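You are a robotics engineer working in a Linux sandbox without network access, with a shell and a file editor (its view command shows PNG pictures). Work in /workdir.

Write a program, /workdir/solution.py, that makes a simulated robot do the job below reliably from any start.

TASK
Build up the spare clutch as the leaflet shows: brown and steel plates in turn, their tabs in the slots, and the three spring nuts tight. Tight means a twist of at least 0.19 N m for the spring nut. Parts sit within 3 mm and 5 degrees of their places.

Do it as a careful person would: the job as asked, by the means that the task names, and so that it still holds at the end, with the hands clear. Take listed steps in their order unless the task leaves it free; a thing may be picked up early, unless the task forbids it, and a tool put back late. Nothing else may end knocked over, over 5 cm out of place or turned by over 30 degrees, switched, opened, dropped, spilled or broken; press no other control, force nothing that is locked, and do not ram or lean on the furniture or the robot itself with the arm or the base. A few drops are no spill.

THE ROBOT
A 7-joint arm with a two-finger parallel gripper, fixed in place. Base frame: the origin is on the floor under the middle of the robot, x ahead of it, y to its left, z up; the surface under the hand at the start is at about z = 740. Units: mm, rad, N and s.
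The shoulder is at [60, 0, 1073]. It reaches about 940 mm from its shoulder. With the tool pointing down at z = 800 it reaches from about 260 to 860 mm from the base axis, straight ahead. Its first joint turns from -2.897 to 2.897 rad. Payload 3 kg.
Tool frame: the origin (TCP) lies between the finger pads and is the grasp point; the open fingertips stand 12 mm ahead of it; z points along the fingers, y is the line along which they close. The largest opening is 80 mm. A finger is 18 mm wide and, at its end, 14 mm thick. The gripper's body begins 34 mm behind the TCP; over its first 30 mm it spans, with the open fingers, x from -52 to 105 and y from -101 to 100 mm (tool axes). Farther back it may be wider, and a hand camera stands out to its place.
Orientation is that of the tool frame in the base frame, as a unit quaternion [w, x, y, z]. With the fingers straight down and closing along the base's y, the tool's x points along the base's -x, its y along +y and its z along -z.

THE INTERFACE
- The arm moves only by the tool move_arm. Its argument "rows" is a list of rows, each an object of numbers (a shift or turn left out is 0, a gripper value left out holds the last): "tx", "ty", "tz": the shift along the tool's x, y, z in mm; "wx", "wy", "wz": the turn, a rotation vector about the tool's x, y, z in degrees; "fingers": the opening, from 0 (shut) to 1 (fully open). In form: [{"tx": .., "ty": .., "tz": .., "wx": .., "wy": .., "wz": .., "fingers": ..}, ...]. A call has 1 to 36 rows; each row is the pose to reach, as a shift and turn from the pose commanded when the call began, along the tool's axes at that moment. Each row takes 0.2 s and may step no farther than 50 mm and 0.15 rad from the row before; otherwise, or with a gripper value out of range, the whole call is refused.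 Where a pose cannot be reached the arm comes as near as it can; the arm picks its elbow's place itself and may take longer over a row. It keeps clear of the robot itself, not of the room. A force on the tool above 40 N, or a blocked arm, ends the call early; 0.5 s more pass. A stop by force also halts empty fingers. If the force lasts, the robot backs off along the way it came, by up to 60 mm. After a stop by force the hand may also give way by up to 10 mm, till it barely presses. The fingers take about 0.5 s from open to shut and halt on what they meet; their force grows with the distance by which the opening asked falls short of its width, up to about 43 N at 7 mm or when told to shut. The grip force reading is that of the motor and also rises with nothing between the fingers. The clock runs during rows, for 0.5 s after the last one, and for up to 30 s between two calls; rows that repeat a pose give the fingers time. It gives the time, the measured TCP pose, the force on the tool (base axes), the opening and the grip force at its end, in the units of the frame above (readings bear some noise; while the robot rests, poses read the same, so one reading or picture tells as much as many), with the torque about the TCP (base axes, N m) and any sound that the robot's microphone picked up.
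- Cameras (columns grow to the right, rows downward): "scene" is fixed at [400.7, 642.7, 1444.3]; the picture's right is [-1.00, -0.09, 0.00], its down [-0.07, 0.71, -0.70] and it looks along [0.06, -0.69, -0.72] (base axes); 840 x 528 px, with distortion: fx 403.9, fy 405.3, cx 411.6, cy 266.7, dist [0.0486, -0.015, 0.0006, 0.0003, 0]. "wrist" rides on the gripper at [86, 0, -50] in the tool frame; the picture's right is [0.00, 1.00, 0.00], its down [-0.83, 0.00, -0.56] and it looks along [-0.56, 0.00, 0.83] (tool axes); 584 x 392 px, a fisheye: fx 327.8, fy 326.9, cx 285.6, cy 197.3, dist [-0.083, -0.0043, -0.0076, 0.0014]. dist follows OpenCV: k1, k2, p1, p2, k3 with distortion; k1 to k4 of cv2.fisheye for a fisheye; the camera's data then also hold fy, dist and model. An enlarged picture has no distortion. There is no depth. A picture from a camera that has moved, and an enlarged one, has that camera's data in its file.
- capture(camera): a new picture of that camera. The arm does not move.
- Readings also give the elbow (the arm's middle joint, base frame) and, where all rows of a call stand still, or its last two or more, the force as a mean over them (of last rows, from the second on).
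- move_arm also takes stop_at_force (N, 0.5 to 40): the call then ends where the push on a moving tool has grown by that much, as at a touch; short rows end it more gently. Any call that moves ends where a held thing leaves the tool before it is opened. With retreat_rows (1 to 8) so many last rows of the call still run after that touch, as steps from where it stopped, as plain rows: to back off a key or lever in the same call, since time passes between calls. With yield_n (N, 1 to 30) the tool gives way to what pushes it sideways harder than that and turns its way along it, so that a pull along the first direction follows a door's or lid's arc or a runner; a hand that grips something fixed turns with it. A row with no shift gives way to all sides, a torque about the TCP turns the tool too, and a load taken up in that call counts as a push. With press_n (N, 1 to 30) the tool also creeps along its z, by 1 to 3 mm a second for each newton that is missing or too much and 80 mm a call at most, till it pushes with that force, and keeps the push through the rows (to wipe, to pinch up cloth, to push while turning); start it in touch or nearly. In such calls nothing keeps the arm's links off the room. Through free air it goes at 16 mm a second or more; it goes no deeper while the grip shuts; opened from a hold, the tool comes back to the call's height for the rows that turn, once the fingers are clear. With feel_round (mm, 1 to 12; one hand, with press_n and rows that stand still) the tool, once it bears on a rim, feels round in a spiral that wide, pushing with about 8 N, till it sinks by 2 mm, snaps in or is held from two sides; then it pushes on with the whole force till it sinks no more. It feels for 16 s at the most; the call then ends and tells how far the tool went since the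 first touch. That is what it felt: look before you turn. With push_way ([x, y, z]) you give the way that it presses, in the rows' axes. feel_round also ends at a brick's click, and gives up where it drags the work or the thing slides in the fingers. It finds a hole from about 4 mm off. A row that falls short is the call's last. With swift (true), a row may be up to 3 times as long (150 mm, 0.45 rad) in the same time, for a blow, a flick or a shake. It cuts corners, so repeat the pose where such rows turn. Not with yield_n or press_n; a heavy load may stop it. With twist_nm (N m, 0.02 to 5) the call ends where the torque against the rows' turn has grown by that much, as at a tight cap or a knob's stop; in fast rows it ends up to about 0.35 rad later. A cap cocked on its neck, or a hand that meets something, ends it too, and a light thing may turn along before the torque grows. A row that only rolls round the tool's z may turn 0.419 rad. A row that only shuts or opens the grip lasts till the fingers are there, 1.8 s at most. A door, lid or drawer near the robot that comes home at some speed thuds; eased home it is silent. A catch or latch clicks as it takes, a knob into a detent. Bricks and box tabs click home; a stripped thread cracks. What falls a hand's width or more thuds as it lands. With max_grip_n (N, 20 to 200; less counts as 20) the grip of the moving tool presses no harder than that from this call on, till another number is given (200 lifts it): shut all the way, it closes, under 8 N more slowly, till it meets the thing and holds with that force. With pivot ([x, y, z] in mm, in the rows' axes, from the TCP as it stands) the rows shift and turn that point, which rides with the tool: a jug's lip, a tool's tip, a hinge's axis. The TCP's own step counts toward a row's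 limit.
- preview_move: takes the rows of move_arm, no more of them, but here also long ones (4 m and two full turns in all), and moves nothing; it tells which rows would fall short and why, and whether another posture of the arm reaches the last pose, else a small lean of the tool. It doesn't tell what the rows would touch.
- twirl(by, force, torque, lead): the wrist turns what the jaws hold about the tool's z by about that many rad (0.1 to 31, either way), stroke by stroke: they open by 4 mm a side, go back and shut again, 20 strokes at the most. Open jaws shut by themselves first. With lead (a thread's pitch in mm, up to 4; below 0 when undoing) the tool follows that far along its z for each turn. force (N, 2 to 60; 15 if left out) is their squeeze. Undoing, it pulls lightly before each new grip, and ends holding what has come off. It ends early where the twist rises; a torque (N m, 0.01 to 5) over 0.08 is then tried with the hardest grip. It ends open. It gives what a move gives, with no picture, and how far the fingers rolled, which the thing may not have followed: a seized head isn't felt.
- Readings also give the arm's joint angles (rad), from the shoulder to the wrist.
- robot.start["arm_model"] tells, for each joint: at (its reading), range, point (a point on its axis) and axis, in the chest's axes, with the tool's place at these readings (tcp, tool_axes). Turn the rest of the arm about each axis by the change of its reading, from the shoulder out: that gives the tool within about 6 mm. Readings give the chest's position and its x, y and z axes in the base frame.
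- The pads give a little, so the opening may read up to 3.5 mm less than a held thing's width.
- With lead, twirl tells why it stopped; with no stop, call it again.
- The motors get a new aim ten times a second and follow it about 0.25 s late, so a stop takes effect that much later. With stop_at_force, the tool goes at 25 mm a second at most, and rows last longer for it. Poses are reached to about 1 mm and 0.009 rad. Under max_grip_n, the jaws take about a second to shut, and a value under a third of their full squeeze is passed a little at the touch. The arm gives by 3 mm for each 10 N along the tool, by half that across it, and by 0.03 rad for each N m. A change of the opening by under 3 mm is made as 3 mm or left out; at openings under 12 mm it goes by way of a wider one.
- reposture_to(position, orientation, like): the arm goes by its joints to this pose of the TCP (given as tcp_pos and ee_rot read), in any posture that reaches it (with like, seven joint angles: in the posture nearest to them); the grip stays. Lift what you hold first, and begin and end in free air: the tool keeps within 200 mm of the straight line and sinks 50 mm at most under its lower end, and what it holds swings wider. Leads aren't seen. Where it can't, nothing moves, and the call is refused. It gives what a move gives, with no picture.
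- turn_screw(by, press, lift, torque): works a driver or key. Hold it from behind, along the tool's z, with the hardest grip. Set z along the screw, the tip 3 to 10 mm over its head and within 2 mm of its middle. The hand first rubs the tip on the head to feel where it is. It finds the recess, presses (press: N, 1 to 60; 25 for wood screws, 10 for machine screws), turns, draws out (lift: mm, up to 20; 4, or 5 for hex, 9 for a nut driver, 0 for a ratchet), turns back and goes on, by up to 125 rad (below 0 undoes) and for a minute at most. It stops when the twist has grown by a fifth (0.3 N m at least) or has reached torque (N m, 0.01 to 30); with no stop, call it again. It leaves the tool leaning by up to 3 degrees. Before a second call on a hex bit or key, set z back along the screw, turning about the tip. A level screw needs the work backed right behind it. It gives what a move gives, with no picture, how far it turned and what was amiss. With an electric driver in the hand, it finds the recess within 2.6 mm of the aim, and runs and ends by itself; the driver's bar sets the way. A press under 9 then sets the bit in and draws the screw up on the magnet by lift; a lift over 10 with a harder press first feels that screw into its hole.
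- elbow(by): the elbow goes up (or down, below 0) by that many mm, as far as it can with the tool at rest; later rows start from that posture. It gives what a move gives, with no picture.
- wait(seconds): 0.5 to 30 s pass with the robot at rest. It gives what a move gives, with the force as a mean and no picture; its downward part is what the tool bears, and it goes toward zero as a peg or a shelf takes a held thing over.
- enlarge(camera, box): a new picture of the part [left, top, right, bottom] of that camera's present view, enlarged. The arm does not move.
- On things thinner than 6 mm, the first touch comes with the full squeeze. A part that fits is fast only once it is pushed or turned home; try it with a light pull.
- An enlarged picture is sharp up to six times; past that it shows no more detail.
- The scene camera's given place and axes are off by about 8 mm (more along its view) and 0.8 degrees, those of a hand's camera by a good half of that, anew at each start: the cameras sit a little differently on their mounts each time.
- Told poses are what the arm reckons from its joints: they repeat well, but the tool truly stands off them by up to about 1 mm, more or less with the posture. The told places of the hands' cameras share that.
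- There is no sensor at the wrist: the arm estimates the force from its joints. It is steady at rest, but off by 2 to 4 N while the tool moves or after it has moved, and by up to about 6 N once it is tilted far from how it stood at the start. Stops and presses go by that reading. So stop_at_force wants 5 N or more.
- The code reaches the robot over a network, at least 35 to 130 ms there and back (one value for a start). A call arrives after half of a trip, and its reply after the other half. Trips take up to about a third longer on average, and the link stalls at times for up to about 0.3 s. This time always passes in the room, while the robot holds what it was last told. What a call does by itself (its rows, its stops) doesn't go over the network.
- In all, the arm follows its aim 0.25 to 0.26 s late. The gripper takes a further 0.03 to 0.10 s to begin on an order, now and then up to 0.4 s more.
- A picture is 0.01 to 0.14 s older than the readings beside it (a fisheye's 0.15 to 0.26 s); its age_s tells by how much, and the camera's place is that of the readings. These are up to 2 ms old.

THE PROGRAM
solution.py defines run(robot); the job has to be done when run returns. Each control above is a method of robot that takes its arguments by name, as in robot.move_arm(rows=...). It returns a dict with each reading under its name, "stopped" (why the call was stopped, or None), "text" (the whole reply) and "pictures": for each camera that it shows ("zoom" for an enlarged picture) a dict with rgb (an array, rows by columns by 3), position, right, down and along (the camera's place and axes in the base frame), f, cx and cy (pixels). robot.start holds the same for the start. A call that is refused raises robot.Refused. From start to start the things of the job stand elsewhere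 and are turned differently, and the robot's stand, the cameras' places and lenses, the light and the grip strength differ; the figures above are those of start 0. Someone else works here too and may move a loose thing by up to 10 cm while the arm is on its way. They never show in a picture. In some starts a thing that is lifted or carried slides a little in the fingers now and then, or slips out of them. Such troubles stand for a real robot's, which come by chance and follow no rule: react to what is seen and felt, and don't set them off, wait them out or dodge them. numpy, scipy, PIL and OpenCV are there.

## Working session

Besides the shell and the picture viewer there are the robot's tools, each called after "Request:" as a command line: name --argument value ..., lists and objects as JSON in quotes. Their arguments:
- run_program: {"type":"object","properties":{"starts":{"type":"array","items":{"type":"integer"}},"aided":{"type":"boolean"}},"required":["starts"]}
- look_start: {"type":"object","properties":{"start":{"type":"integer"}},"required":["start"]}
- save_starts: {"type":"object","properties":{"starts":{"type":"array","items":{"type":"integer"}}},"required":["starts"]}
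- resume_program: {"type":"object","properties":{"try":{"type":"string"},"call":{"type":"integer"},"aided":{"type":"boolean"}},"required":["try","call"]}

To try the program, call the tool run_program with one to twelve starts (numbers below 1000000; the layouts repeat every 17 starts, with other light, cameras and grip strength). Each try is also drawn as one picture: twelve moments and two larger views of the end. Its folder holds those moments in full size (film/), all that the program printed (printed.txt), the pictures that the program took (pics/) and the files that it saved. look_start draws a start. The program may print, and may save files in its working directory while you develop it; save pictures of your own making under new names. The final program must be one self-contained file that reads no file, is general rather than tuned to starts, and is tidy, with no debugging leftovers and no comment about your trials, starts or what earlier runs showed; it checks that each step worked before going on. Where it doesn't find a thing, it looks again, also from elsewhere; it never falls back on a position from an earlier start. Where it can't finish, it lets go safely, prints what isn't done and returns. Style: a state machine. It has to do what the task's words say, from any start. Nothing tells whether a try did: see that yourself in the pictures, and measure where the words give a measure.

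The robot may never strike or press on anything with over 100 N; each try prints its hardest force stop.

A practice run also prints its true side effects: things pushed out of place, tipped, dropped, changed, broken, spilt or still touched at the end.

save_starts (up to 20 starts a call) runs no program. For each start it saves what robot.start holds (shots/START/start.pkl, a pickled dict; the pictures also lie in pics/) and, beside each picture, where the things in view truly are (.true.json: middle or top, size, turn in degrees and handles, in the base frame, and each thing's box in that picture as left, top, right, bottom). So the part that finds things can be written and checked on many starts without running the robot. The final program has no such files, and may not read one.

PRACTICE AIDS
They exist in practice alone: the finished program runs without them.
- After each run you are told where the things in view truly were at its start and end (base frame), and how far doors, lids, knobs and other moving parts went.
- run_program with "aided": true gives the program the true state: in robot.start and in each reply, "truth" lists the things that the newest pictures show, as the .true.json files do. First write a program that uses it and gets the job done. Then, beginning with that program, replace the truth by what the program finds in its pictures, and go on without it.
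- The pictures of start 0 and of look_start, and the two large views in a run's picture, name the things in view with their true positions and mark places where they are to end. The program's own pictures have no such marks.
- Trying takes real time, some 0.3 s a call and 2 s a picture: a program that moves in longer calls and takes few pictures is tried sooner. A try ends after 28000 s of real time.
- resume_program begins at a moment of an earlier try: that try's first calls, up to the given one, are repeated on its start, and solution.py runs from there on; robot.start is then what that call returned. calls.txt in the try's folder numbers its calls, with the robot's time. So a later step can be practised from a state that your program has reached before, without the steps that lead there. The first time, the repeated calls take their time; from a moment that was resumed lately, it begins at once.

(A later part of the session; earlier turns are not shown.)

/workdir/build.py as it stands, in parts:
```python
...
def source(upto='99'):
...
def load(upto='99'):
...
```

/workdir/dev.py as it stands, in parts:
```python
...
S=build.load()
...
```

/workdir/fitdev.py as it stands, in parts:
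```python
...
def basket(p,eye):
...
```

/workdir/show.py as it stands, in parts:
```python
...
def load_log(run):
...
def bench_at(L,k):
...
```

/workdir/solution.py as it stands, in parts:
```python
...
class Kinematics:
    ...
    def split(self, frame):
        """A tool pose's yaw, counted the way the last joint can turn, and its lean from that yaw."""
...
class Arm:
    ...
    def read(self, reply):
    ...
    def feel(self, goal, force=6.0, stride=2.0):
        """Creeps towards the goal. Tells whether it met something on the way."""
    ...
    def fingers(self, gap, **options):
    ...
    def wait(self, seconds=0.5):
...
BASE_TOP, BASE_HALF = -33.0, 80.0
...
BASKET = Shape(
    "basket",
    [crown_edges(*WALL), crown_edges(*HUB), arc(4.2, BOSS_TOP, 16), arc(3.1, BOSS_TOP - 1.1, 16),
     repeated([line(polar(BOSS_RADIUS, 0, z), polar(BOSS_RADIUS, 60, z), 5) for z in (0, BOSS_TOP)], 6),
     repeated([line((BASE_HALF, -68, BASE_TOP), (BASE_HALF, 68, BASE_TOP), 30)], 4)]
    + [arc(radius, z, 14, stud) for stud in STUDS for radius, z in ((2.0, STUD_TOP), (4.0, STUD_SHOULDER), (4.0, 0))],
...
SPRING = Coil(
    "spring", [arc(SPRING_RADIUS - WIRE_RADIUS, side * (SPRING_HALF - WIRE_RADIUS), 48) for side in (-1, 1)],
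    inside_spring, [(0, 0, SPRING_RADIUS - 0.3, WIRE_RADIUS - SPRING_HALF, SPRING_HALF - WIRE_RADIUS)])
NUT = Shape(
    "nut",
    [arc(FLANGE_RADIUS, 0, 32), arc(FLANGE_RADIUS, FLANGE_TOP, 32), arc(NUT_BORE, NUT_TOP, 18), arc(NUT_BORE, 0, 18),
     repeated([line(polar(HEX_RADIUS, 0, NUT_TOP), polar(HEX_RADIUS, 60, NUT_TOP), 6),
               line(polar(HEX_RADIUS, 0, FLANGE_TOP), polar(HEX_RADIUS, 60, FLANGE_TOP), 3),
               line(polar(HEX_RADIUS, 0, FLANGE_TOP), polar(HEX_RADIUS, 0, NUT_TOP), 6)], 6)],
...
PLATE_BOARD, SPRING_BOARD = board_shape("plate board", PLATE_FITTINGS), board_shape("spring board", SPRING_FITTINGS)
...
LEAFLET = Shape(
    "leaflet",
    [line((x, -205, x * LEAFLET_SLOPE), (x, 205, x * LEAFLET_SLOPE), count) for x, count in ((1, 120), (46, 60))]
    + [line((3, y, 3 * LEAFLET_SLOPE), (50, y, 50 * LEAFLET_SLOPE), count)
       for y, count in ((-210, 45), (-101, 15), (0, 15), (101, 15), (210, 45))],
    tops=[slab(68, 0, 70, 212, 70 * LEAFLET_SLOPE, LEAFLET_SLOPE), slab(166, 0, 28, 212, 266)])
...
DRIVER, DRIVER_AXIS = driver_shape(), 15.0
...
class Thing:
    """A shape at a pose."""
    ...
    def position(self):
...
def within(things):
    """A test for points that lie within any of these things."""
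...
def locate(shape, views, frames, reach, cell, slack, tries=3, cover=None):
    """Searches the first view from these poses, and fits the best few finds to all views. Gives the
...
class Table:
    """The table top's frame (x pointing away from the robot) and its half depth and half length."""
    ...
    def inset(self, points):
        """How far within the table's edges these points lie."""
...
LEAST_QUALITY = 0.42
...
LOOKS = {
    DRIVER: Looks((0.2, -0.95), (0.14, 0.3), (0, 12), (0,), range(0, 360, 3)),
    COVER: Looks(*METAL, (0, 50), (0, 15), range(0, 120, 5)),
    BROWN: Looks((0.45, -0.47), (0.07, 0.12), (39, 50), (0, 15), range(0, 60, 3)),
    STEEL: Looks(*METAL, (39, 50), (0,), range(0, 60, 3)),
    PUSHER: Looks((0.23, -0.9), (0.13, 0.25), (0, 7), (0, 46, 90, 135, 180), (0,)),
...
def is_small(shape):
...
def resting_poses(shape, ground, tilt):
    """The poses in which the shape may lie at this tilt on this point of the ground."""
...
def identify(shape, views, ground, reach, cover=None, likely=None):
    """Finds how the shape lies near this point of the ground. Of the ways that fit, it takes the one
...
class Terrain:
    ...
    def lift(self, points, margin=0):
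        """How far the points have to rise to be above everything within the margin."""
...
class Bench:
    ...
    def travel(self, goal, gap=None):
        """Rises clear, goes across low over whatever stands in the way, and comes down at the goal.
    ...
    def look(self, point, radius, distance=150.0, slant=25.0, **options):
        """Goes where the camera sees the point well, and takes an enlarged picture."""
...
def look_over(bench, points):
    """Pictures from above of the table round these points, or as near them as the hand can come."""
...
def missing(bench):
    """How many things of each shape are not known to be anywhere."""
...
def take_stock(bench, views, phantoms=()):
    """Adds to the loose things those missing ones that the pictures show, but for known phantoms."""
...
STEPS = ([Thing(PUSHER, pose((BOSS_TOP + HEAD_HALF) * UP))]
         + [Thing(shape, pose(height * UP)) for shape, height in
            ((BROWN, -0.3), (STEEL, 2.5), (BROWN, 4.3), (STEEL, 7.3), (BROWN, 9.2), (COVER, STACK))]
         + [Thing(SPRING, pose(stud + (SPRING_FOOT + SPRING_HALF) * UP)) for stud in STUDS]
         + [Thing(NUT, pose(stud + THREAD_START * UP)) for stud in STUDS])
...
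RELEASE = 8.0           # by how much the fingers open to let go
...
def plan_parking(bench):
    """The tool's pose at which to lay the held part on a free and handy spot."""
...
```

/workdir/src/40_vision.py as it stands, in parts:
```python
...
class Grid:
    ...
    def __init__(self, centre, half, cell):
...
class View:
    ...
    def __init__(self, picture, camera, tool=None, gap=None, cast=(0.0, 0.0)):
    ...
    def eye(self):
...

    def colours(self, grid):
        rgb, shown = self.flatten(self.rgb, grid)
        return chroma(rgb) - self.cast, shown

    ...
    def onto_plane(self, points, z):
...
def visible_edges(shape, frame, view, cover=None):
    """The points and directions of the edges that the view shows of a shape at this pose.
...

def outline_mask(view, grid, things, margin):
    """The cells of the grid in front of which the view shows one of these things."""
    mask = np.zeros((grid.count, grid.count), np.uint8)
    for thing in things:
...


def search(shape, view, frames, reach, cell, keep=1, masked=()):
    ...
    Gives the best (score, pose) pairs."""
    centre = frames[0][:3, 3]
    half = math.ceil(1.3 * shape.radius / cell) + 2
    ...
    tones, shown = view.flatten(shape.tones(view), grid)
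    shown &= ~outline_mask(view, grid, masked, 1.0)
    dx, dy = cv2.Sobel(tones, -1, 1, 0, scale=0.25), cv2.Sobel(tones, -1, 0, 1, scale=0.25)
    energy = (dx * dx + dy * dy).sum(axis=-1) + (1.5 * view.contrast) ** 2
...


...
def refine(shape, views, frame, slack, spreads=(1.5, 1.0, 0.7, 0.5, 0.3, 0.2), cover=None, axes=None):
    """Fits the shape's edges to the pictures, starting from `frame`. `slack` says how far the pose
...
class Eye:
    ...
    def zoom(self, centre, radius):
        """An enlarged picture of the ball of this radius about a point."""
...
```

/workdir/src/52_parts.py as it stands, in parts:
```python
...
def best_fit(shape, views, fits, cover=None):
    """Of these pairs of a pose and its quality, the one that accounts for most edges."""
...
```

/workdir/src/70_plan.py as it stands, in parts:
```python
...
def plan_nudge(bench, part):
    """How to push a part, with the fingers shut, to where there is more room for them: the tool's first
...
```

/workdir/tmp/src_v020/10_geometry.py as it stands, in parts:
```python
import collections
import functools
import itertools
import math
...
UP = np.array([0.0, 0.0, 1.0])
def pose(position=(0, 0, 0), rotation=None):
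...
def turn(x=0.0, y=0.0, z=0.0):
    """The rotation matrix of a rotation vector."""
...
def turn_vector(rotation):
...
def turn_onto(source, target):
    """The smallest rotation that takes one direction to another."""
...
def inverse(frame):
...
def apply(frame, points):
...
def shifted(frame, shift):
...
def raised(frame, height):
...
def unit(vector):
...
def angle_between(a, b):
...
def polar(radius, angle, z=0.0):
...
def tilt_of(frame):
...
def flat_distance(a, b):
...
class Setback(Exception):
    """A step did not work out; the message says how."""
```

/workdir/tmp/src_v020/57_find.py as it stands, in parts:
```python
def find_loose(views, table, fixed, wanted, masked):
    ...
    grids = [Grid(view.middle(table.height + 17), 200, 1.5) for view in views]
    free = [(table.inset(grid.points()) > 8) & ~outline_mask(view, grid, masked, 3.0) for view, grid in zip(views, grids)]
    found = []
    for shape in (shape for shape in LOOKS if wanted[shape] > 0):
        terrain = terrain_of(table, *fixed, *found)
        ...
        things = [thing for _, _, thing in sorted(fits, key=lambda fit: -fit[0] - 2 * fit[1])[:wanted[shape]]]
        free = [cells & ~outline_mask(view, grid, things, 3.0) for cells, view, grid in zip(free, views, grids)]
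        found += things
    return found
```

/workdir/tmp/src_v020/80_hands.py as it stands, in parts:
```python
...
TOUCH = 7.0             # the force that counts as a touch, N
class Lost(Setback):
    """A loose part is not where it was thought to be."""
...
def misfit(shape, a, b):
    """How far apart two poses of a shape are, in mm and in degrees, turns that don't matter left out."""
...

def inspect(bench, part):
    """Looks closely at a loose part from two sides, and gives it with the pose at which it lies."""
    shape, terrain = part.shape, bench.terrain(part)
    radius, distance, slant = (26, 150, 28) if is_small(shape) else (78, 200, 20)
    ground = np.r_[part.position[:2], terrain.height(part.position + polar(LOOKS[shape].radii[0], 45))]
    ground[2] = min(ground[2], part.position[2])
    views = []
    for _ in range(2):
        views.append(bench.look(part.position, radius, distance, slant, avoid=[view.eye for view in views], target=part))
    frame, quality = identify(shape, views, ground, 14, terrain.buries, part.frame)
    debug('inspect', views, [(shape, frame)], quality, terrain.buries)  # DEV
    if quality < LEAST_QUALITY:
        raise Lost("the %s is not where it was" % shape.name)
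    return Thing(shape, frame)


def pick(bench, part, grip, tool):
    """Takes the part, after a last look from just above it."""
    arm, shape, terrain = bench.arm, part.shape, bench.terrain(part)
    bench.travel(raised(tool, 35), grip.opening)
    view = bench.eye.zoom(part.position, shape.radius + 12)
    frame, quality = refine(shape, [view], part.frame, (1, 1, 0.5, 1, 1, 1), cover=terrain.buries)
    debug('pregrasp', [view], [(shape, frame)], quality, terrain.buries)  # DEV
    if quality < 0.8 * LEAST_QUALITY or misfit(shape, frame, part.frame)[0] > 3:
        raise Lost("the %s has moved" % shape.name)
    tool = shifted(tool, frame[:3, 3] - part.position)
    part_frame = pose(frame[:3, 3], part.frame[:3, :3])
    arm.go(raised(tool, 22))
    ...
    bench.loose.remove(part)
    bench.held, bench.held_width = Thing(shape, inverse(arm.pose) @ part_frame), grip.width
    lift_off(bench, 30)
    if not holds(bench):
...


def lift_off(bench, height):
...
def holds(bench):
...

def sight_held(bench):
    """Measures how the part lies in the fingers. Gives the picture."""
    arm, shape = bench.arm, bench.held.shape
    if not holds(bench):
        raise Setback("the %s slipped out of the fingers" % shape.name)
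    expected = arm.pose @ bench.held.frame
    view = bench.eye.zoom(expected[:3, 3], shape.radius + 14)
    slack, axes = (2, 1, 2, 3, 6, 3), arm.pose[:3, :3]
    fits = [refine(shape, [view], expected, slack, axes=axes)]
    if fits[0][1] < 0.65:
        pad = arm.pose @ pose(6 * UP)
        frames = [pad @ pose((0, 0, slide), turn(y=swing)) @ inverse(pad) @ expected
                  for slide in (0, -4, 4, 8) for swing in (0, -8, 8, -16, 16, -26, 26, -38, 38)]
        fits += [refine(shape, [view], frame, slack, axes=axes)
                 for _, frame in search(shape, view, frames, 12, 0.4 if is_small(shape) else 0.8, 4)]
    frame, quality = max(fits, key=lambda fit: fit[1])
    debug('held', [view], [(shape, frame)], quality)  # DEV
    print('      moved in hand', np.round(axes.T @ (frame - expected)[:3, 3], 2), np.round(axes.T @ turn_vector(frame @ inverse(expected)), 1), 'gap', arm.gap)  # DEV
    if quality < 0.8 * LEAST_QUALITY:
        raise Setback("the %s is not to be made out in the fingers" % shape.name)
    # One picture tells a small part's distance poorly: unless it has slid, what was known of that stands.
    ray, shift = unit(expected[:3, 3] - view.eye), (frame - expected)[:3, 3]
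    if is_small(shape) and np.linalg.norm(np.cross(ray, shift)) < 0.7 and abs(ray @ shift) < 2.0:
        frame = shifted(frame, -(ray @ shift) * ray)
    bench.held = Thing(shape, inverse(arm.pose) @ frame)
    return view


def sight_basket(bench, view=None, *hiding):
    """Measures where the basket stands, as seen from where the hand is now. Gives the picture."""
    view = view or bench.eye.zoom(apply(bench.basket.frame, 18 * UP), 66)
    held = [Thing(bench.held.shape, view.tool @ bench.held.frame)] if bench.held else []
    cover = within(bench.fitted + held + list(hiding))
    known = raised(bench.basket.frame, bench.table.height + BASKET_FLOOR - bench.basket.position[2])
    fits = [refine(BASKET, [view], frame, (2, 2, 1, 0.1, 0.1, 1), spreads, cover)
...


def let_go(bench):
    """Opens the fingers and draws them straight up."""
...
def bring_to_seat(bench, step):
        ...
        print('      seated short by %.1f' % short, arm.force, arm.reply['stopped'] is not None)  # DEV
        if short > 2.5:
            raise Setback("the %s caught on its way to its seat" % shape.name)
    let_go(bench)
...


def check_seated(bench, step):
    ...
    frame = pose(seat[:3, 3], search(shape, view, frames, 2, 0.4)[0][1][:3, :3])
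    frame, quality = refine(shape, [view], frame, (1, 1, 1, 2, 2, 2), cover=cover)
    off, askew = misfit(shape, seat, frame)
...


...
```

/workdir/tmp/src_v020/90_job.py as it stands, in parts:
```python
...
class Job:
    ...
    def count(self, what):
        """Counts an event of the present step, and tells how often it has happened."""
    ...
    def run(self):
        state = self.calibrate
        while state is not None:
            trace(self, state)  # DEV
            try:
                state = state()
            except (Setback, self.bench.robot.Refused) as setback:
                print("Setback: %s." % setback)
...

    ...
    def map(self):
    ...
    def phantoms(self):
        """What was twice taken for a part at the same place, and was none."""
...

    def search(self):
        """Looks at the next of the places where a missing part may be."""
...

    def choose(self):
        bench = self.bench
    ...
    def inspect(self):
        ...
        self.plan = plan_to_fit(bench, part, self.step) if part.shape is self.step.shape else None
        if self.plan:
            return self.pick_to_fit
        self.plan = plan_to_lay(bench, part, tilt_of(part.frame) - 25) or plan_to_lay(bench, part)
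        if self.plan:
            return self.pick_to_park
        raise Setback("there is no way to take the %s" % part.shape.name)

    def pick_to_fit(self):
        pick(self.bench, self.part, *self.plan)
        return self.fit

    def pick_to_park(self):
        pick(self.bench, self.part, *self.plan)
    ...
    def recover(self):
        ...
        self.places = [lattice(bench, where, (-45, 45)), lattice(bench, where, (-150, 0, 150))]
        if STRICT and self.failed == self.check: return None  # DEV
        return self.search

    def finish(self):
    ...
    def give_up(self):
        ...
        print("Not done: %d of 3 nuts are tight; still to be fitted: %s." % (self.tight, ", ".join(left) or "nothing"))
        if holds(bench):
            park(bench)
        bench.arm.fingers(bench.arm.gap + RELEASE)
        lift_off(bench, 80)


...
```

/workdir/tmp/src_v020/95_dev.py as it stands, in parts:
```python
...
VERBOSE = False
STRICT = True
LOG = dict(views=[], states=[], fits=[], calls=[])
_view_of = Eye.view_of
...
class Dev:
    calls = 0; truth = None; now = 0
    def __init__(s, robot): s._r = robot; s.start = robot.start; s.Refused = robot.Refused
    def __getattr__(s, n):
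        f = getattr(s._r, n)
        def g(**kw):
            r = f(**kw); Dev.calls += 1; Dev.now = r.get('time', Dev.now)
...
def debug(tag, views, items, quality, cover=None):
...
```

```bash
cd /workdir; cat > ed.py <<'E'
def sub(f,a,b,n=1):
    p='/workdir/src/'+f; s=open(p).read(); assert s.count(a)>=1,(f,a); assert n!=1 or s.count(a)==1,(f,a,s.count(a)); open(p,'w').write(s.replace(a,b))
def swap(f,start,end,new):
    p='/workdir/src/'+f; s=open(p).read(); a=s.index(start); b=s.index(end,a+1) if end else len(s); open(p,'w').write(s[:a]+new+s[b:])
E
python3 - <<'E'
from ed import *
swap('40_vision.py','def outline_mask','    centre = frames[0]','''def search(shape, view, frames, reach, cell, keep=1, known=()):
    """Slides the shape, from each of these poses, up to `reach` along x and y over the picture and
    scores how well the picture's edges, but for those of the `known` things, run along the shape's.
    Gives the best (score, pose) pairs."""
''')
sub('40_vision.py','''    shown &= ~outline_mask(view, grid, masked, 1.0)
''','''    for thing in known:
        points, directions = visible_edges(thing.shape, thing.frame, view)
        shown &= ~view.covered(grid, np.vstack([points + step * directions for step in np.arange(-2, 2.1, 0.5)]), cell)
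''')
sub('40_vision.py','''    def colours(self, grid):
''','''    def covered(self, grid, points, margin):
        """The cells of the grid that lie, to within the margin, behind one of these points."""
        mask = np.zeros((grid.count, grid.count), np.uint8)
        cells = np.rint((self.onto_plane(points, grid.z)[:, :2] - grid.corner) / grid.cell).astype(int)
        cells = cells[((cells >= 0) & (cells < grid.count)).all(axis=1)]
        mask[cells[:, 1], cells[:, 0]] = 1
        return cv2.dilate(mask, np.ones((3, 3)), iterations=round(margin / grid.cell)) > 0

    def colours(self, grid):
''')
sub('57_find.py','''    free = [(table.inset(grid.points()) > 8) & ~outline_mask(view, grid, masked, 3.0) for view, grid in zip(views, grids)]
    found = []
''','''    free, found = [table.inset(grid.points()) > 8 for grid in grids], []

    def mask(things):
        for thing in things:
            points = thing.skin()
            for view, grid, cells in zip(views, grids, free):
                cells &= ~view.covered(grid, points, 3.0)

    mask(masked)
''')
sub('57_find.py','''        free = [cells & ~outline_mask(view, grid, things, 3.0) for cells, view, grid in zip(free, views, grids)]
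''','''        mask(things)
''')
s=open('src/57_find.py').read()+'''def find_in_basket(shape, views, built, terrain, phantoms):
    """Looks for a part that lies in, on or against the things that are built up, the basket first."""
    small, cover = is_small(shape), within(built)
    reach, cell, step, tilts = (80, 0.5, 16, LOOKS[shape].tilts) if small else (110, 1.0, 6, (0, 12, 24, 38, 52))
    fits = []
    for view, height in itertools.product(views[:2], range(round(BASE_TOP), 42, step)):
        ground = built[0].position + height * UP
        frames = [frame for tilt in tilts for frame in resting_poses(shape, ground, tilt, 30, None if small else (0,))]
        for _, frame in search(shape, view, frames, reach, cell, 2, built + phantoms):
            frames = [frame @ pose(rotation=turn(z=spin)) for spin in LOOKS[shape].spins]
            frame, quality = locate(shape, sorted(views, key=lambda other: other is not view), frames, 3, cell,
                                    (4, 4, 4, 10, 10, 10), 1, cover)
            skin = Thing(shape, frame).skin(7)
            taken = any(thing.shape is shape and math.dist(thing.position, frame[:3, 3]) < 2.5 for thing in built + phantoms)
            if VERBOSE: print('   rummage', height, round(quality, 2), frame[:3, 3].round(1), round(tilt_of(frame)), cover(skin).mean().round(2), round(terrain.lift(skin, 1), 1), taken)  # DEV
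            if cover(skin).mean() < 0.2 and terrain.lift(skin, 1) > -4 and not taken:
                fits.append((frame, quality))
    frame, quality = best_fit(shape, views, fits, cover) if fits else (None, 0.0)
    if fits: debug('rummage', views, [(shape, frame)], quality, cover)  # DEV
    return Thing(shape, frame) if quality > LEAST_QUALITY else None


'''
open('src/57_find.py','w').write(s)

swap('80_hands.py','def inspect','def pick','''def inspect(bench, part):
    """Looks closely at a loose part from two sides, and gives it with the pose at which it lies."""
    shape, terrain, frame = part.shape, bench.terrain(part), part.frame
    radius, distance, slant = (26, 150, 28) if is_small(shape) else (78, 200, 20)
    for _ in range(3):
        aim, views = frame[:3, 3], []
        ground = np.r_[aim[:2], min(aim[2], terrain.height(aim + polar(LOOKS[shape].radii[0], 45)))]
        for _ in range(2):
            views.append(bench.look(aim, radius, distance, slant, avoid=[view.eye for view in views], target=part))
        frame, quality = identify(shape, views, ground, 14, terrain.buries, frame)
        debug('inspect', views, [(shape, frame)], quality, terrain.buries)  # DEV
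        if quality < LEAST_QUALITY:
            break
        if math.dist(frame[:3, 3], aim) < 9:
            return Thing(shape, frame)
    raise Lost("the %s is not where it was" % shape.name)


def squared(hold):
    """A part's pose in the tool's frame, once the pads have centred it and set its axis square."""
    axis = hold[:3, 2]
    endwise = abs(axis[1]) > 0.7
    rotation = turn_onto(axis, unit(axis * (not endwise, endwise, not endwise))) @ hold[:3, :3]
    return pose(hold[:3, 3] * (1, endwise, 1), rotation)


''')
sub('80_hands.py','''    bench.held, bench.held_width = Thing(shape, inverse(arm.pose) @ part_frame), grip.width
''','''    hold = inverse(arm.pose) @ part_frame
    bench.held, bench.held_width = Thing(shape, squared(hold) if is_small(shape) else hold), grip.width
''')
swap('80_hands.py','def sight_held','def sight_basket','''def sight_held(bench):
    """Measures how the part lies in the fingers. Gives the picture."""
    arm, shape = bench.arm, bench.held.shape
    if not holds(bench):
        raise Setback("the %s slipped out of the fingers" % shape.name)
    expected, axes, cover = arm.pose @ bench.held.frame, arm.pose[:3, :3], within([bench.basket])
    view = bench.eye.zoom(expected[:3, 3], shape.radius + 14)
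    if len(visible_edges(shape, expected, view, cover)[0]) < 0.6 * len(visible_edges(shape, expected, view)[0]):
        return view
    # The pads keep a small part square, and a spring's outline does not tell how it has swung between them.
    slack = (2, 1, 2, 0.1, 0.1, 0.1) if shape is SPRING else (2, 1, 2, 1, 6, 1) if is_small(shape) else (2, 1, 2, 3, 6, 3)
    frame, quality = refine(shape, [view], expected, slack, cover=cover, axes=axes)
    if quality < 0.65:
        pad = arm.pose @ pose(6 * UP)
        frames = [pad @ pose((0, 0, slide), turn(y=swing)) @ inverse(pad) @ expected for slide in (0, -4, 4, 8)
                  for swing in ((0,) if shape is SPRING else (0, -8, 8, -16, 16, -26, 26, -38, 38))]
        for _, guess in search(shape, view, frames, 12, 0.4 if is_small(shape) else 0.8, 6):
            guess, merit = refine(shape, [view], guess, slack, cover=cover, axes=axes)
            aside = axes[:, 1] @ (guess - expected)[:3, 3]
            if merit > quality + 0.05 and abs(aside) < (2.0 if is_small(shape) else 15.0):
                frame, quality = guess, merit
    debug('held', [view], [(shape, frame)], quality, cover)  # DEV
    print('      moved in hand', np.round(axes.T @ (frame - expected)[:3, 3], 2), np.round(axes.T @ turn_vector(frame @ inverse(expected)), 1), 'gap', arm.gap)  # DEV
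    if quality < LEAST_QUALITY:
        raise Setback("the %s is not to be made out in the fingers" % shape.name)
    # One picture tells a small part's distance poorly: unless it has slid, what was known of that stands.
    ray, shift = unit(expected[:3, 3] - view.eye), (frame - expected)[:3, 3]
    if is_small(shape) and np.linalg.norm(np.cross(ray, shift)) < 0.7 and abs(ray @ shift) < 2.0:
        frame = shifted(frame, -(ray @ shift) * ray)
    bench.held = Thing(shape, inverse(arm.pose) @ frame)
    return view


''')
sub('80_hands.py','''        if short > 2.5:
            raise Setback("the %s caught''','''        # A spring that is well over its stud finds the rest of the way by itself.
        if short > (20.0 if shape is SPRING else 2.5):
            raise Setback("the %s caught''')
swap('80_hands.py','    frame, quality = refine(shape, [view], frame, (1, 1, 1, 2, 2, 2)',None,'''    frame, quality = best_fit(shape, [view], [refine(shape, [view], frame, (1, 1, 1, 2, 2, 2), cover=cover)], cover)
    debug('check', [view], [(shape, frame)], quality, cover)  # DEV
    print('      check off %.2f askew %.2f' % misfit(shape, seat, frame), (inverse(seat) @ frame)[:3, 3].round(2))  # DEV
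    return as_fitted(bench, step, frame) if quality > LEAST_QUALITY else None


def as_fitted(bench, step, frame):
    """The step's part, if at this pose it lies in its seat; else None."""
    seat = bench.basket.frame @ step.frame
    off, askew = misfit(step.shape, seat, frame)
    return Thing(step.shape, frame if step.shape is NUT else seat) if off < 2.8 and askew < 5 else None


def rummage(bench, shape, phantoms):
    """Looks from three sides for a part that has fallen on the basket. Gives it, or None."""
    radius, distance = (85, 190) if is_small(shape) else (140, 260)
    views = []
    for _ in range(3):
        views.append(bench.look(bench.basket.position + 10 * UP, radius, distance, 18, avoid=[view.eye for view in views]))
    return find_in_basket(shape, views, [bench.basket] + bench.fitted, bench.terrain(), phantoms)


def park(bench):
    """Lays the held part on a free spot. Gives it as it is expected to lie there."""
    arm = bench.arm
    bench.travel(raised(plan_parking(bench), 30))
    with contextlib.suppress(Setback):
        sight_held(bench)
    if not holds(bench):
        raise Setback("the %s slipped out of the fingers" % bench.held.shape.name)
    tool = plan_parking(bench)
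    bench.travel(raised(tool, 12))
    arm.feel(raised(tool, 0.5), TOUCH)
    part = Thing(bench.held.shape, arm.pose @ bench.held.frame)
    bench.loose.append(part)
    let_go(bench)
    return part


def nudge(bench, part, first, last):
    """Pushes the part along with the shut fingers. Gives it as it is expected to lie then."""
    arm = bench.arm
    bench.travel(raised(first, 25), 0.0)
    if not arm.feel(first, TOUCH) or arm.position[2] < first[2, 3] + 2.5:
        arm.feel(last, TOUCH)
    push = (arm.position - first[:3, 3]) * (1, 1, 0)
    lift_off(bench, 40)
    return Thing(part.shape, shifted(part.frame, push))


''')
sub('10_geometry.py','import collections\n','import collections\nimport contextlib\n')

swap('90_job.py','    def search(self):','    def choose(self):','''    def rummage(self):
        """Looks in and on the basket for what is missing."""
        bench = self.bench
        for shape in set(missing(bench)) - {DRIVER}:
            part = rummage(bench, shape, self.phantoms())
            if part and shape is self.step.shape and as_fitted(bench, self.step, part.frame) and self.count("found") < 3:
                self.places = []
                return self.check
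            bench.loose += [part] * bool(part)
        return self.search

    def search(self):
        """Looks at the next of the places where a missing part may be."""
        if not self.places or not set(missing(self.bench)) - {DRIVER}:
            self.places = []
            return self.choose
        take_stock(self.bench, look_over(self.bench, self.places.pop(0)), self.phantoms())
        return self.search

    def widen_search(self):
        """Tries in turn the boards, and the basket with the whole table."""
        bench = self.bench
        attempt = self.count("search")
        if attempt > 4:
            return self.give_up
        if attempt % 2:
            return self.survey
        rows = [[apply(bench.table.frame, (x, y, 0)) for x in np.arange(80 - bench.table.half[0], 150, 150)]
                for y in np.arange(90 - bench.table.half[1], bench.table.half[1], 165)]
        self.places = [a + b[::-1] for a, b in zip(rows[::2], rows[1::2] + [[]])]
        return self.rummage

''')
sub('90_job.py','''        if self.plan:
            return self.pick_to_park
        raise Setback("there is no way to take the %s" % part.shape.name)
''','''        if self.plan:
            return self.pick_to_park
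        self.plan = plan_nudge(bench, part)
        if self.plan:
            return self.nudge
        raise Setback("there is no way to take the %s" % part.shape.name)

    def nudge(self):
        index = self.bench.loose.index(self.part)
        self.bench.loose[index] = self.part = nudge(self.bench, self.part, *self.plan)
        return self.inspect
''')
sub('90_job.py','''        if STRICT and self.failed == self.check: return None  # DEV
        return self.search
''','''        return self.rummage if flat_distance(where, bench.basket.position) < 110 else self.search
''')
sub('90_job.py','''        if holds(bench):
            park(bench)
        bench.arm.fingers(bench.arm.gap + RELEASE)
        lift_off(bench, 80)
''','''        with contextlib.suppress(Setback, bench.robot.Refused):
            if holds(bench):
                park(bench)
        if holds(bench):
            bench.arm.feel(raised(bench.arm.pose, bench.table.height - bench.arm.position[2]), TOUCH, 4.0)
        let_go(bench)
''')
sub('90_job.py','''        state = self.calibrate
''','''        state = self.calibrate
        state = resume(self, state)  # DEV
''')
sub('90_job.py','''                state = state()
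''','''                inject(self, state)  # DEV
                state = state()
''')
sub('95_dev.py','STRICT = True\n','RESUME = None\nINJECT = None\n')
open('src/95_dev.py','a').write('''def inject(job, state):
    if INJECT: INJECT(job, state)
def resume(job, state):
    if RESUME is None: return state
    st, b = RESUME['state'], job.bench
    shapes = {x.name: x for x in list(LOOKS) + [BASKET, LEAFLET, PLATE_BOARD, SPRING_BOARD]}; un = lambda t: t and Thing(shapes[t[0]], t[1])
    b.eye.mount, b.eye.cast, b.eye.lens, b.eye.size = st['mount'], st['cast'], st['lens'], st['size']
    b.table = Table(*st['table']); b.basket, b.leaflet, b.plate_board, b.spring_board = map(un, st['fixed'])
    b.loose, b.fitted, b.held, b.held_width = list(map(un, st['loose'])), list(map(un, st['fitted'])), un(st['held']), st['held_width']
    job.part = st['part'] and next((t for t in b.loose if np.allclose(t.frame, st['part'][1])), un(st['part'])); job.tight = st['tight']
    Dev.calls = st['call']; b.arm.wait()
    return getattr(job, RESUME.get('to') or st['state'])
''')
sub('95_dev.py','''    def __init__(s, robot): s._r = robot; s.start = robot.start; s.Refused = robot.Refused
''','''    def __init__(s, robot):
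        s._r = robot; s.start = robot.start; s.Refused = robot.Refused
        if RESUME: s.start = dict(RESUME['start'], pictures={'wrist': dict(rgb=np.zeros((2, 2, 3)), position=(0, 0, 0), right=(1, 0, 0), down=(0, 1, 0), along=(0, 0, 1))})
''')
E
cat > mk.py <<'E'
# python3 mk.py [RUN STATE [to]] [+extra.py] : dev build, resuming at a logged state
import sys,pickle,base64,glob,build
a=[x for x in sys.argv[1:] if x[0]!='+']; src=build.source()
if a:
    d=sorted(glob.glob(f'runs/{a[0]}*'))[-1]; L=pickle.load(open(d+'/log.pkl','rb')); st=L['states'][int(a[1])]
    src+='import base64\nRESUME = pickle.loads(base64.b64decode(%r))\n'%base64.b64encode(pickle.dumps(dict(state=st,start=L['start'],to=a[2] if len(a)>2 else None))).decode()
    print('resume',d.split('/')[-1],'call',st['call'],st['state'])
for x in sys.argv[1:]:
    if x[0]=='+': src+='\n'+open(x[1:]).read()
open('solution.py','w').write(src); compile(src,'solution.py','exec'); print(src.count('\n'),'lines')
E
cat > t17.py <<'E'
from show import *
import time
L=load_log('020_start18'); b,part=bench_at(L,9); part=S.Thing(part.shape,L['fits'][3][3]); b.loose=[t for t in b.loose if np.linalg.norm(t.position-part.position)>15]+[part]
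for f,a in ((S.plan_to_fit,(S.STEPS[0],)),(S.plan_to_lay,(21,)),(S.plan_nudge,())):
    t=time.time(); p=f(b,part,*a); print(f.__name__,round(time.time()-t,1), p and ((p[0].slant,p[0].cost,p[0].opening) if f!=S.plan_nudge else (p[0][:3,3],p[1][:3,3],S.angle_between(p[0][:3,2],-S.UP))))
L=load_log('020_start22'); b,part=bench_at(L,77); t=time.time(); print(S.plan_parking(b)[:3,3],time.time()-t)
S.VERBOSE=True
vs=[view(L,64),view(L,65)]; st=[i for i,s in enumerate(L['states']) if s['views']==64][-1]; b,part=bench_at(L,st); T=b.terrain(part)
f,q=S.identify(S.PUSHER,vs,np.r_[part.position[:2],740],14,T.buries,part.frame); print(f[:3,3],S.tilt_of(f),q)
for i in (39,):
    tag,nums,name,frame,q,_=L['fits'][i]; f,q2=S.best_fit(S.PUSHER,[view(L,nums[0])],[(frame,q)]); print(tag,q,q2,S.tilt_of(f))
E
python3 t17.py; head -5 runs/020_start22/calls.txt; python3 t12.py 15 8
```

```text
plan_to_fit 2.1 None
plan_to_lay 2.8 None
plan_nudge 0.3 (array([779.26, 271.25, 761.63]), array([796.76, 301.57, 761.63]), 0.0)
[186.57 559.07 778.96] 0.08243966102600098
[274.48 387.42 744.77] 179.3522841412539 0.8270220174020578
check 0.5947390945406239 0.8034717262410375 179.79992598005708
1 1.5 s move_arm
2 4.6 s move_arm
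3 4.7 s enlarge
4 5.7 s capture
5 7.7 s move_arm
start 15
  pusher         tilt   0 r 865 lay slant  20 lean  20 w 16 open 30 cost 0.9 room 2 seq 17.6 [20.  15.9] 19.3s
  spring         tilt  86 r 915 lay slant  60 lean  27 w 15 open 23 cost 8.9 room 2 seq 3.8 [47.  16.8] 6.0s
  nut            tilt 103 r 771 lay slant 110 lean  10 w 10 open 18 cost 5.2 room 2 seq 36.0 [ 0.  15.7] 4.3s
start 8
  pusher         tilt 180 r 846 lay slant 160 lean  20 w 16 open 30 cost 2.3 room 4 seq 35.8 [47.  16.5] 3.8s
  spring         tilt  88 r 534 lay slant 130 lean  42 w 15 open 29 cost 1.9 room 4 seq 4.8 [-31.   16.4] 3.0s
  nut            tilt 106 r 581 lay slant 110 lean   8 w 17 open 31 cost 3.9 room 4 seq 36.0 [ 0.  16.7] 3.7s
```

```bash
cd /workdir; python3 mk.py
```

```text
2337 lines
```

Request:
run_program --starts '[24,25,26,27,28,30,31,32,33,18,22]' --aided true

```text
start 24: the program ran to its end; ended at 1200 s after 545 calls; force stops 0; side effects: none; picture: runs/021_start24/film.png
truly, at the start (base frame, mm): clutch basket middle [705.0, -66.0, 785.0], turned -90.0 degrees; brown friction plate middle [605.0, 172.0, 758.0], turned -80.0 degrees; steel clutch plate middle [578.0, 315.0, 758.0], turned -80.0 degrees; brown friction plate middle [722.0, 342.0, 758.0], turned -80.0 degrees; steel clutch plate middle [748.0, 198.0, 758.0], turned -80.0 degrees; brown friction plate middle [740.0, -393.0, 758.0], turned -90.0 degrees; clutch pusher middle [595.0, -362.0, 756.0], turned 179.0 degrees; pressure plate middle [651.0, -263.0, 768.0], turned -179.0 degrees; red clutch spring middle [716.0, -488.0, 747.0], turned -179.0 degrees; red clutch spring middle [763.0, -172.0, 758.0], turned -120.0 degrees; red clutch spring middle [823.0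, -429.0, 749.0], turned -73.0 degrees; spring nut middle [568.0, -184.0, 754.0], turned 49.0 degrees; spring nut middle [634.0, -419.0, 754.0], turned -31.0 degrees; spring nut middle [594.0, -416.0, 754.0], turned -161.0 degrees; clutch plate board middle [663.0, 257.0, 748.0], turned -80.0 degrees
truly, at the end (base frame, mm): clutch basket middle [704.0, -66.0, 785.0], turned -90.0 degrees; steel clutch plate middle [704.0, -67.0, 792.0], turned -150.0 degrees; brown friction plate middle [704.0, -67.0, 795.0], turned -150.0 degrees; pressure plate middle [704.0, -66.0, 806.0], turned 150.0 degrees; red clutch spring middle [726.0, -67.0, 809.0], turned -138.0 degrees; red clutch spring middle [693.0, -47.0, 809.0], turned -152.0 degrees; red clutch spring middle [693.0, -85.0, 809.0], turned -178.0 degrees; spring nut middle [693.0, -47.0, 823.0], turned 58.0 degrees; spring nut middle [693.0, -85.0, 823.0], turned -21.0 degrees; spring nut middle [726.0, -67.0, 823.0], turned -125.0 degrees; clutch leaflet middle [960.0, -169.0, 873.0], turned -93.0 degrees; clutch spring board middle [665.0, -318.0, 750.0], turned -90.0 degrees; clutch plate board middle [663.0, 257.0, 748.0], turned -80.0 degrees; yellow nut driver middle [547.0, -353.0, 764.0], turned -90.0 degrees
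-65.6 838.6] [0.15, 0.11, 0.04] yaw -89.1
[90] screw step 13 call 492 t 1082 cpu 95
    #112 basket basket v137 q 0.83 [703.9 -66.3 783.9] tilt 0.0 yaw 90.0 err [-0.1 -0.3 -0.1] tilt 0 yaw -90.0
    #113 nut nut v138 q 0.69 [726.1 -66.  821.1] tilt 0.2 yaw 91.7 err [ 0.1 -0.1 -0.6] tilt 0 yaw 1.0
      nut at [ 0.21 -0.16 37.21] yaw -28.3
      stroke True 9.3 [-4.   0.2  0.7] [725.7 -65.5 836. ] [-0.02, 0.17, 0.0] yaw -88.5
      stroke True 9.3 [-2.4  1.6  0.9] [726.2 -65.4 835.6] [-0.31, 0.08, -0.1] yaw -88.5
      stroke True 9.3 [-3.1 -1.7 -0.1] [725.7 -65.7 835.9] [-0.02, 0.21, -0.01] yaw -88.5
      stroke True 9.0 [-3.3  0.6 -0.1] [726.  -65.9 835.9] [-0.15, 0.05, 0.06] yaw -88.7
[92] screw step 13 call 513 t 1134 cpu 96
    #114 basket basket v139 q 0.84 [703.9 -66.5 783.6] tilt 0.1 yaw 89.9 err [-0.1 -0.5 -0.4] tilt 0 yaw -90.0
    #115 nut nut v140 q 0.70 [726.3 -66.2 817.8] tilt 0.1 yaw 91.8 err [ 0.3  0.8 -0.9] tilt 0 yaw 122.0
      nut at [ 0.35 -0.37 34.18] yaw -28.2
      tighten True 9.3 [0.1 1.  0. ] [-0.31, 0.12, 0.03] 38.5 yaw 73.7
      tighten True 9.3 [ 0.1 -0.5  0.1] [-0.23, 0.18, 0.11] 38.1 yaw 55.9
      tighten True 9.3 [-0.5 -0.7 -0.2] [-0.15, 0.05, -0.06] 37.6 yaw 37.7
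      tighten True 9.3 [ 0.7 -0.2  0.8] [-0.25, 0.23, 0.21] 38.2 yaw 19.8
      tighten True 9.3 [ 0.3 -0.8  0.3] [-0.19, 0.28, -0.08] 38.8 yaw 1.6
      tighten True 9.3 [-4.5  1.4  1.3] [-0.22, 0.02, -0.02] 37.4 yaw -16.4
      tighten True 9.3 [ 0.2 -0.5  0.4] [-0.1, 0.26, 0.04] 37.8 yaw -34.2
      tighten True 9.3 [-0.3  0.5 -0.1] [-0.27, 0.14, 0.1] 37.3 yaw -52.5
[94] screw step 13 call 529 t 1167 cpu 96
    #116 basket basket v141 q 0.83 [704.1 -66.2 783.7] tilt 0.0 yaw 89.9 err [ 0.1 -0.2 -0.3] tilt 0 yaw -90.0
    #117 nut nut v142 q 0.85 [726.2 -66.1 817.8] tilt 0.2 yaw 127.9 err [ 0.2  0.9 -0.9] tilt 0 yaw -23.0
      nut at [ 0.21 -0.14 34.1 ] yaw 7.9
      tighten True 9.3 [ 0.  -1.3  1.1] [0.07, 0.17, 0.07] 38.0 yaw 110.4
      tighten True 9.3 [ 0.5 -0.6  1.2] [-0.06, 0.25, 0.05] 37.5 yaw 91.9
      tighten True 9.3 [-0.9 -0.2 -0.3] [-0.24, 0.03, -0.01] 37.9 yaw 74.3
      tighten True 9.3 [ 0.4 -2.6  2.1] [0.06, 0.32, 0.05] 38.0 yaw 56.3
      tighten True 9.3 [-0.2 -1.8  0.6] [0.04, 0.24, -0.07] 38.1 yaw 38.2
      tighten True 9.6 [-0.2 -1.3  0. ] [-0.08, 0.31, 0.18] 38.1 yaw 20.3
      tighten True 10.5 [ 0.1 -2.3  0.8] [0.19, 0.11, 0.13] 37.7 yaw 2.2
[96] finish step 13 call 544 t 1197 cpu 97
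The clutch is built and its three nuts are tight.

start 25: the program ran to its end; ended at 1269 s after 553 calls; force stops 0; side effects: none; picture: runs/021_start25/film.png
truly, at the start (base frame, mm): clutch basket middle [502.0, 514.0, 785.0], turned -44.0 degrees; brown friction plate middle [257.0, 558.0, 758.0], turned -53.0 degrees; steel clutch plate middle [169.0, 674.0, 758.0], turned -53.0 degrees; brown friction plate middle [285.0, 763.0, 758.0], turned -53.0 degrees; steel clutch plate middle [373.0, 647.0, 758.0], turned -53.0 degrees; brown friction plate middle [765.0, 280.0, 766.0], turned -43.0 degrees; clutch pusher middle [683.0, 500.0, 747.0], turned -39.0 degrees; pressure plate middle [797.0, 211.0, 761.0], turned -153.0 degrees; red clutch spring middle [715.0, 144.0, 758.0], turned -140.0 degrees; red clutch spring middle [579.0, 407.0, 758.0], turned -81.0 degrees; red clutch spring middle [445.0, 296.0, 747.0], turned -134.0 degrees; spring nut middle [488.0, 258.0, 754.0], turned -72.0 degrees; spring nut middle [479.0, 327.0, 747.0], turned 36.0 degrees; spring nut middle [659.0, 380.0, 754.0], turned 106.0 degrees; clutch plate board middle [271.0, 661.0, 748.0], turned -53.0 degrees
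truly, at the end (base frame, mm): clutch basket middle [502.0, 514.0, 785.0], turned -44.0 degrees; brown friction plate middle [502.0, 514.0, 785.0], turned -104.0 degrees; brown friction plate middle [502.0, 515.0, 790.0], turned -164.0 degrees; brown friction plate middle [502.0, 514.0, 795.0], turned 76.0 degrees; pressure plate middle [502.0, 514.0, 806.0], turned -44.0 degrees; red clutch spring middle [518.0, 530.0, 809.0], turned -110.0 degrees; red clutch spring middle [480.0, 520.0, 809.0], turned -174.0 degrees; red clutch spring middle [508.0, 493.0, 809.0], turned 174.0 degrees; spring nut middle [488.0, 258.0, 754.0], turned -72.0 degrees; spring nut middle [409.0, 375.0, 747.0], turned -48.0 degrees; spring nut middle [659.0, 380.0, 754.0], turned 106.0 degrees; clutch spring board middle [659.0, 277.0, 750.0], turned -43.0 degrees; yellow nut driver middle [603.0, 167.0, 764.0], turned -43.0 degrees; clutch plate board middle [271.0, 661.0, 748.0], turned -53.0 degrees; clutch leaflet middle [725.0, 635.0, 873.0], turned -40.0 degrees
14 inspect nut v153 q 0.67 [406.  371.6 749.2] tilt 105.4 yaw -60.6 err [0.4 0.5 0.8] tilt 106 yaw -48.0
[101] pick_to_park step 10 call 491 t 1127 cpu 141
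    #115 pregrasp nut v154 q 0.78 [406.4 371.8 748.6] tilt 105.8 yaw -61.0 err [0.8 0.6 0.1] tilt 106 yaw -48.0
   grip nut gap 14.7 of 17.0 slant 110 tilt 9 short 0.1
[102] park step 10 call 497 t 1144 cpu 142
    #116 held nut v155 q 0.82 [407.5 372.7 779.1] tilt 110.0 yaw -73.7 err [1.  1.3 0.3] tilt 109 yaw -50.0
      moved in hand [-0.9   0.07  0.14] [0.1 0.4 0.1] gap 14.7
[103] inspect step 10 call 503 t 1155 cpu 142
    #117 inspect nut v157 q 0.67 [407.1 371.5 748.4] tilt 105.4 yaw 169.3 err [0.6 0.2 0. ] tilt 106 yaw -50.0
[104] pick_to_park step 10 call 507 t 1162 cpu 147
    #118 pregrasp nut v158 q 0.78 [407.4 371.6 748.1] tilt 105.9 yaw 170.3 err [ 0.9  0.4 -0.4] tilt 106 yaw -50.0
   grip nut gap 14.7 of 17.0 slant 110 tilt 9 short 0.3
[105] park step 10 call 513 t 1181 cpu 147
    #119 held nut v159 q 0.84 [407.6 372.4 779.5] tilt 111.9 yaw 169.9 err [ 1.9  1.1 -0.5] tilt 111 yaw -51.0
      moved in hand [-0.62  0.11  0.02] [-0.2  1.5 -0.5] gap 14.7
[106] inspect step 10 call 519 t 1192 cpu 147
    #120 inspect nut v161 q 0.68 [406.3 371.5 748.3] tilt 105.5 yaw 171.2 err [ 0.7  0.3 -0.1] tilt 106 yaw -48.0
[107] pick_to_park step 10 call 523 t 1199 cpu 153
    #121 pregrasp nut v162 q 0.78 [406.3 371.9 748. ] tilt 106.0 yaw 172.1 err [ 0.8  0.8 -0.5] tilt 106 yaw -48.0
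   grip nut gap 14.9 of 17.0 slant 110 tilt 8 short 0.2
[108] park step 10 call 529 t 1218 cpu 153
    #122 held nut v163 q 0.80 [408.6 374.2 779.8] tilt 110.7 yaw -170.9 err [ 2.   1.9 -1.1] tilt 111 yaw -53.0
      moved in hand [-1.93  0.15  0.19] [-0.   0.4 -0. ] gap 14.9
[109] inspect step 10 call 535 t 1229 cpu 153
    #123 inspect nut v165 q 0.65 [408.  374.  748.5] tilt 105.4 yaw 170.2 err [0.4 0.7 0.1] tilt 106 yaw -49.0
[110] pick_to_park step 10 call 539 t 1236 cpu 158
    #124 pregrasp nut v166 q 0.80 [408.3 374.2 748.1] tilt 106.0 yaw 171.4 err [ 0.7  1.  -0.3] tilt 106 yaw -49.0
   grip nut gap 15.0 of 17.0 slant 110 tilt 9 short -0.6
[111] park step 10 call 545 t 1254 cpu 158
    #125 held nut v167 q 0.77 [408.2 373.9 779.4] tilt 110.2 yaw 168.6 err [ 1.6  1.6 -0.5] tilt 110 yaw -49.0
      moved in hand [-1.77  0.17  0.56] [-0.1  0.6 -0.4] gap 15.0
[112] inspect step 10 call 551 t 1266 cpu 159
[113] give_up step 10 call 551 t 1266 cpu 159
Not done: 0 of 3 nuts are tight; still to be fitted: nut, nut, nut.

start 26: the program ran to its end; ended at 1372 s after 602 calls; force stops 0; side effects: none; picture: runs/021_start26/film.png
truly, at the start (base frame, mm): clutch basket middle [493.0, 441.0, 785.0], turned -47.0 degrees; brown friction plate middle [251.0, 499.0, 758.0], turned -53.0 degrees; steel clutch plate middle [163.0, 616.0, 758.0], turned -53.0 degrees; brown friction plate middle [279.0, 704.0, 758.0], turned -53.0 degrees; steel clutch plate middle [367.0, 588.0, 758.0], turned -53.0 degrees; brown friction plate middle [768.0, 217.0, 758.0], turned -46.0 degrees; clutch pusher middle [503.0, 220.0, 756.0], turned -164.0 degrees; pressure plate middle [660.0, 365.0, 767.0], turned 155.0 degrees; red clutch spring middle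 [542.0, 337.0, 747.0], turned -134.0 degrees; red clutch spring middle [483.0, 249.0, 758.0], turned 99.0 degrees; red clutch spring middle [670.0, 139.0, 758.0], turned -81.0 degrees; spring nut middle [762.0, 348.0, 747.0], turned 133.0 degrees; spring nut middle [463.0, 180.0, 745.0], turned -95.0 degrees; spring nut middle [667.0, 203.0, 754.0], turned -140.0 degrees; clutch plate board middle [265.0, 602.0, 748.0], turned -53.0 degrees
truly, at the end (base frame, mm): clutch basket middle [493.0, 441.0, 785.0], turned -47.0 degrees; brown friction plate middle [493.0, 441.0, 785.0], turned -107.0 degrees; brown friction plate middle [493.0, 441.0, 790.0], turned -107.0 degrees; brown friction plate middle [493.0, 441.0, 795.0], turned 73.0 degrees; pressure plate middle [493.0, 441.0, 806.0], turned 73.0 degrees; red clutch spring middle [472.0, 447.0, 809.0], turned -42.0 degrees; red clutch spring middle [498.0, 420.0, 809.0], turned 102.0 degrees; red clutch spring middle [509.0, 456.0, 809.0], turned -68.0 degrees; spring nut middle [402.0, 297.0, 747.0], turned 134.0 degrees; spring nut middle [472.0, 448.0, 823.0], turned -78.0 degrees; spring nut middle [667.0, 203.0, 754.0], turned -140.0 degrees; yellow nut driver middle [601.0, 113.0, 764.0], turned -46.0 degrees; clutch spring board middle [662.0, 220.0, 750.0], turned -46.0 degrees; clutch plate board middle [265.0, 602.0, 748.0], turned -53.0 degrees; clutch leaflet middle [677.0, 623.0, 873.0], turned -42.0 degrees
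t nut v160 q 0.70 [396.4 290.6 748.3] tilt 105.7 yaw 169.2 err [-0.1 -0.6 -0.2] tilt 106 yaw 130.0
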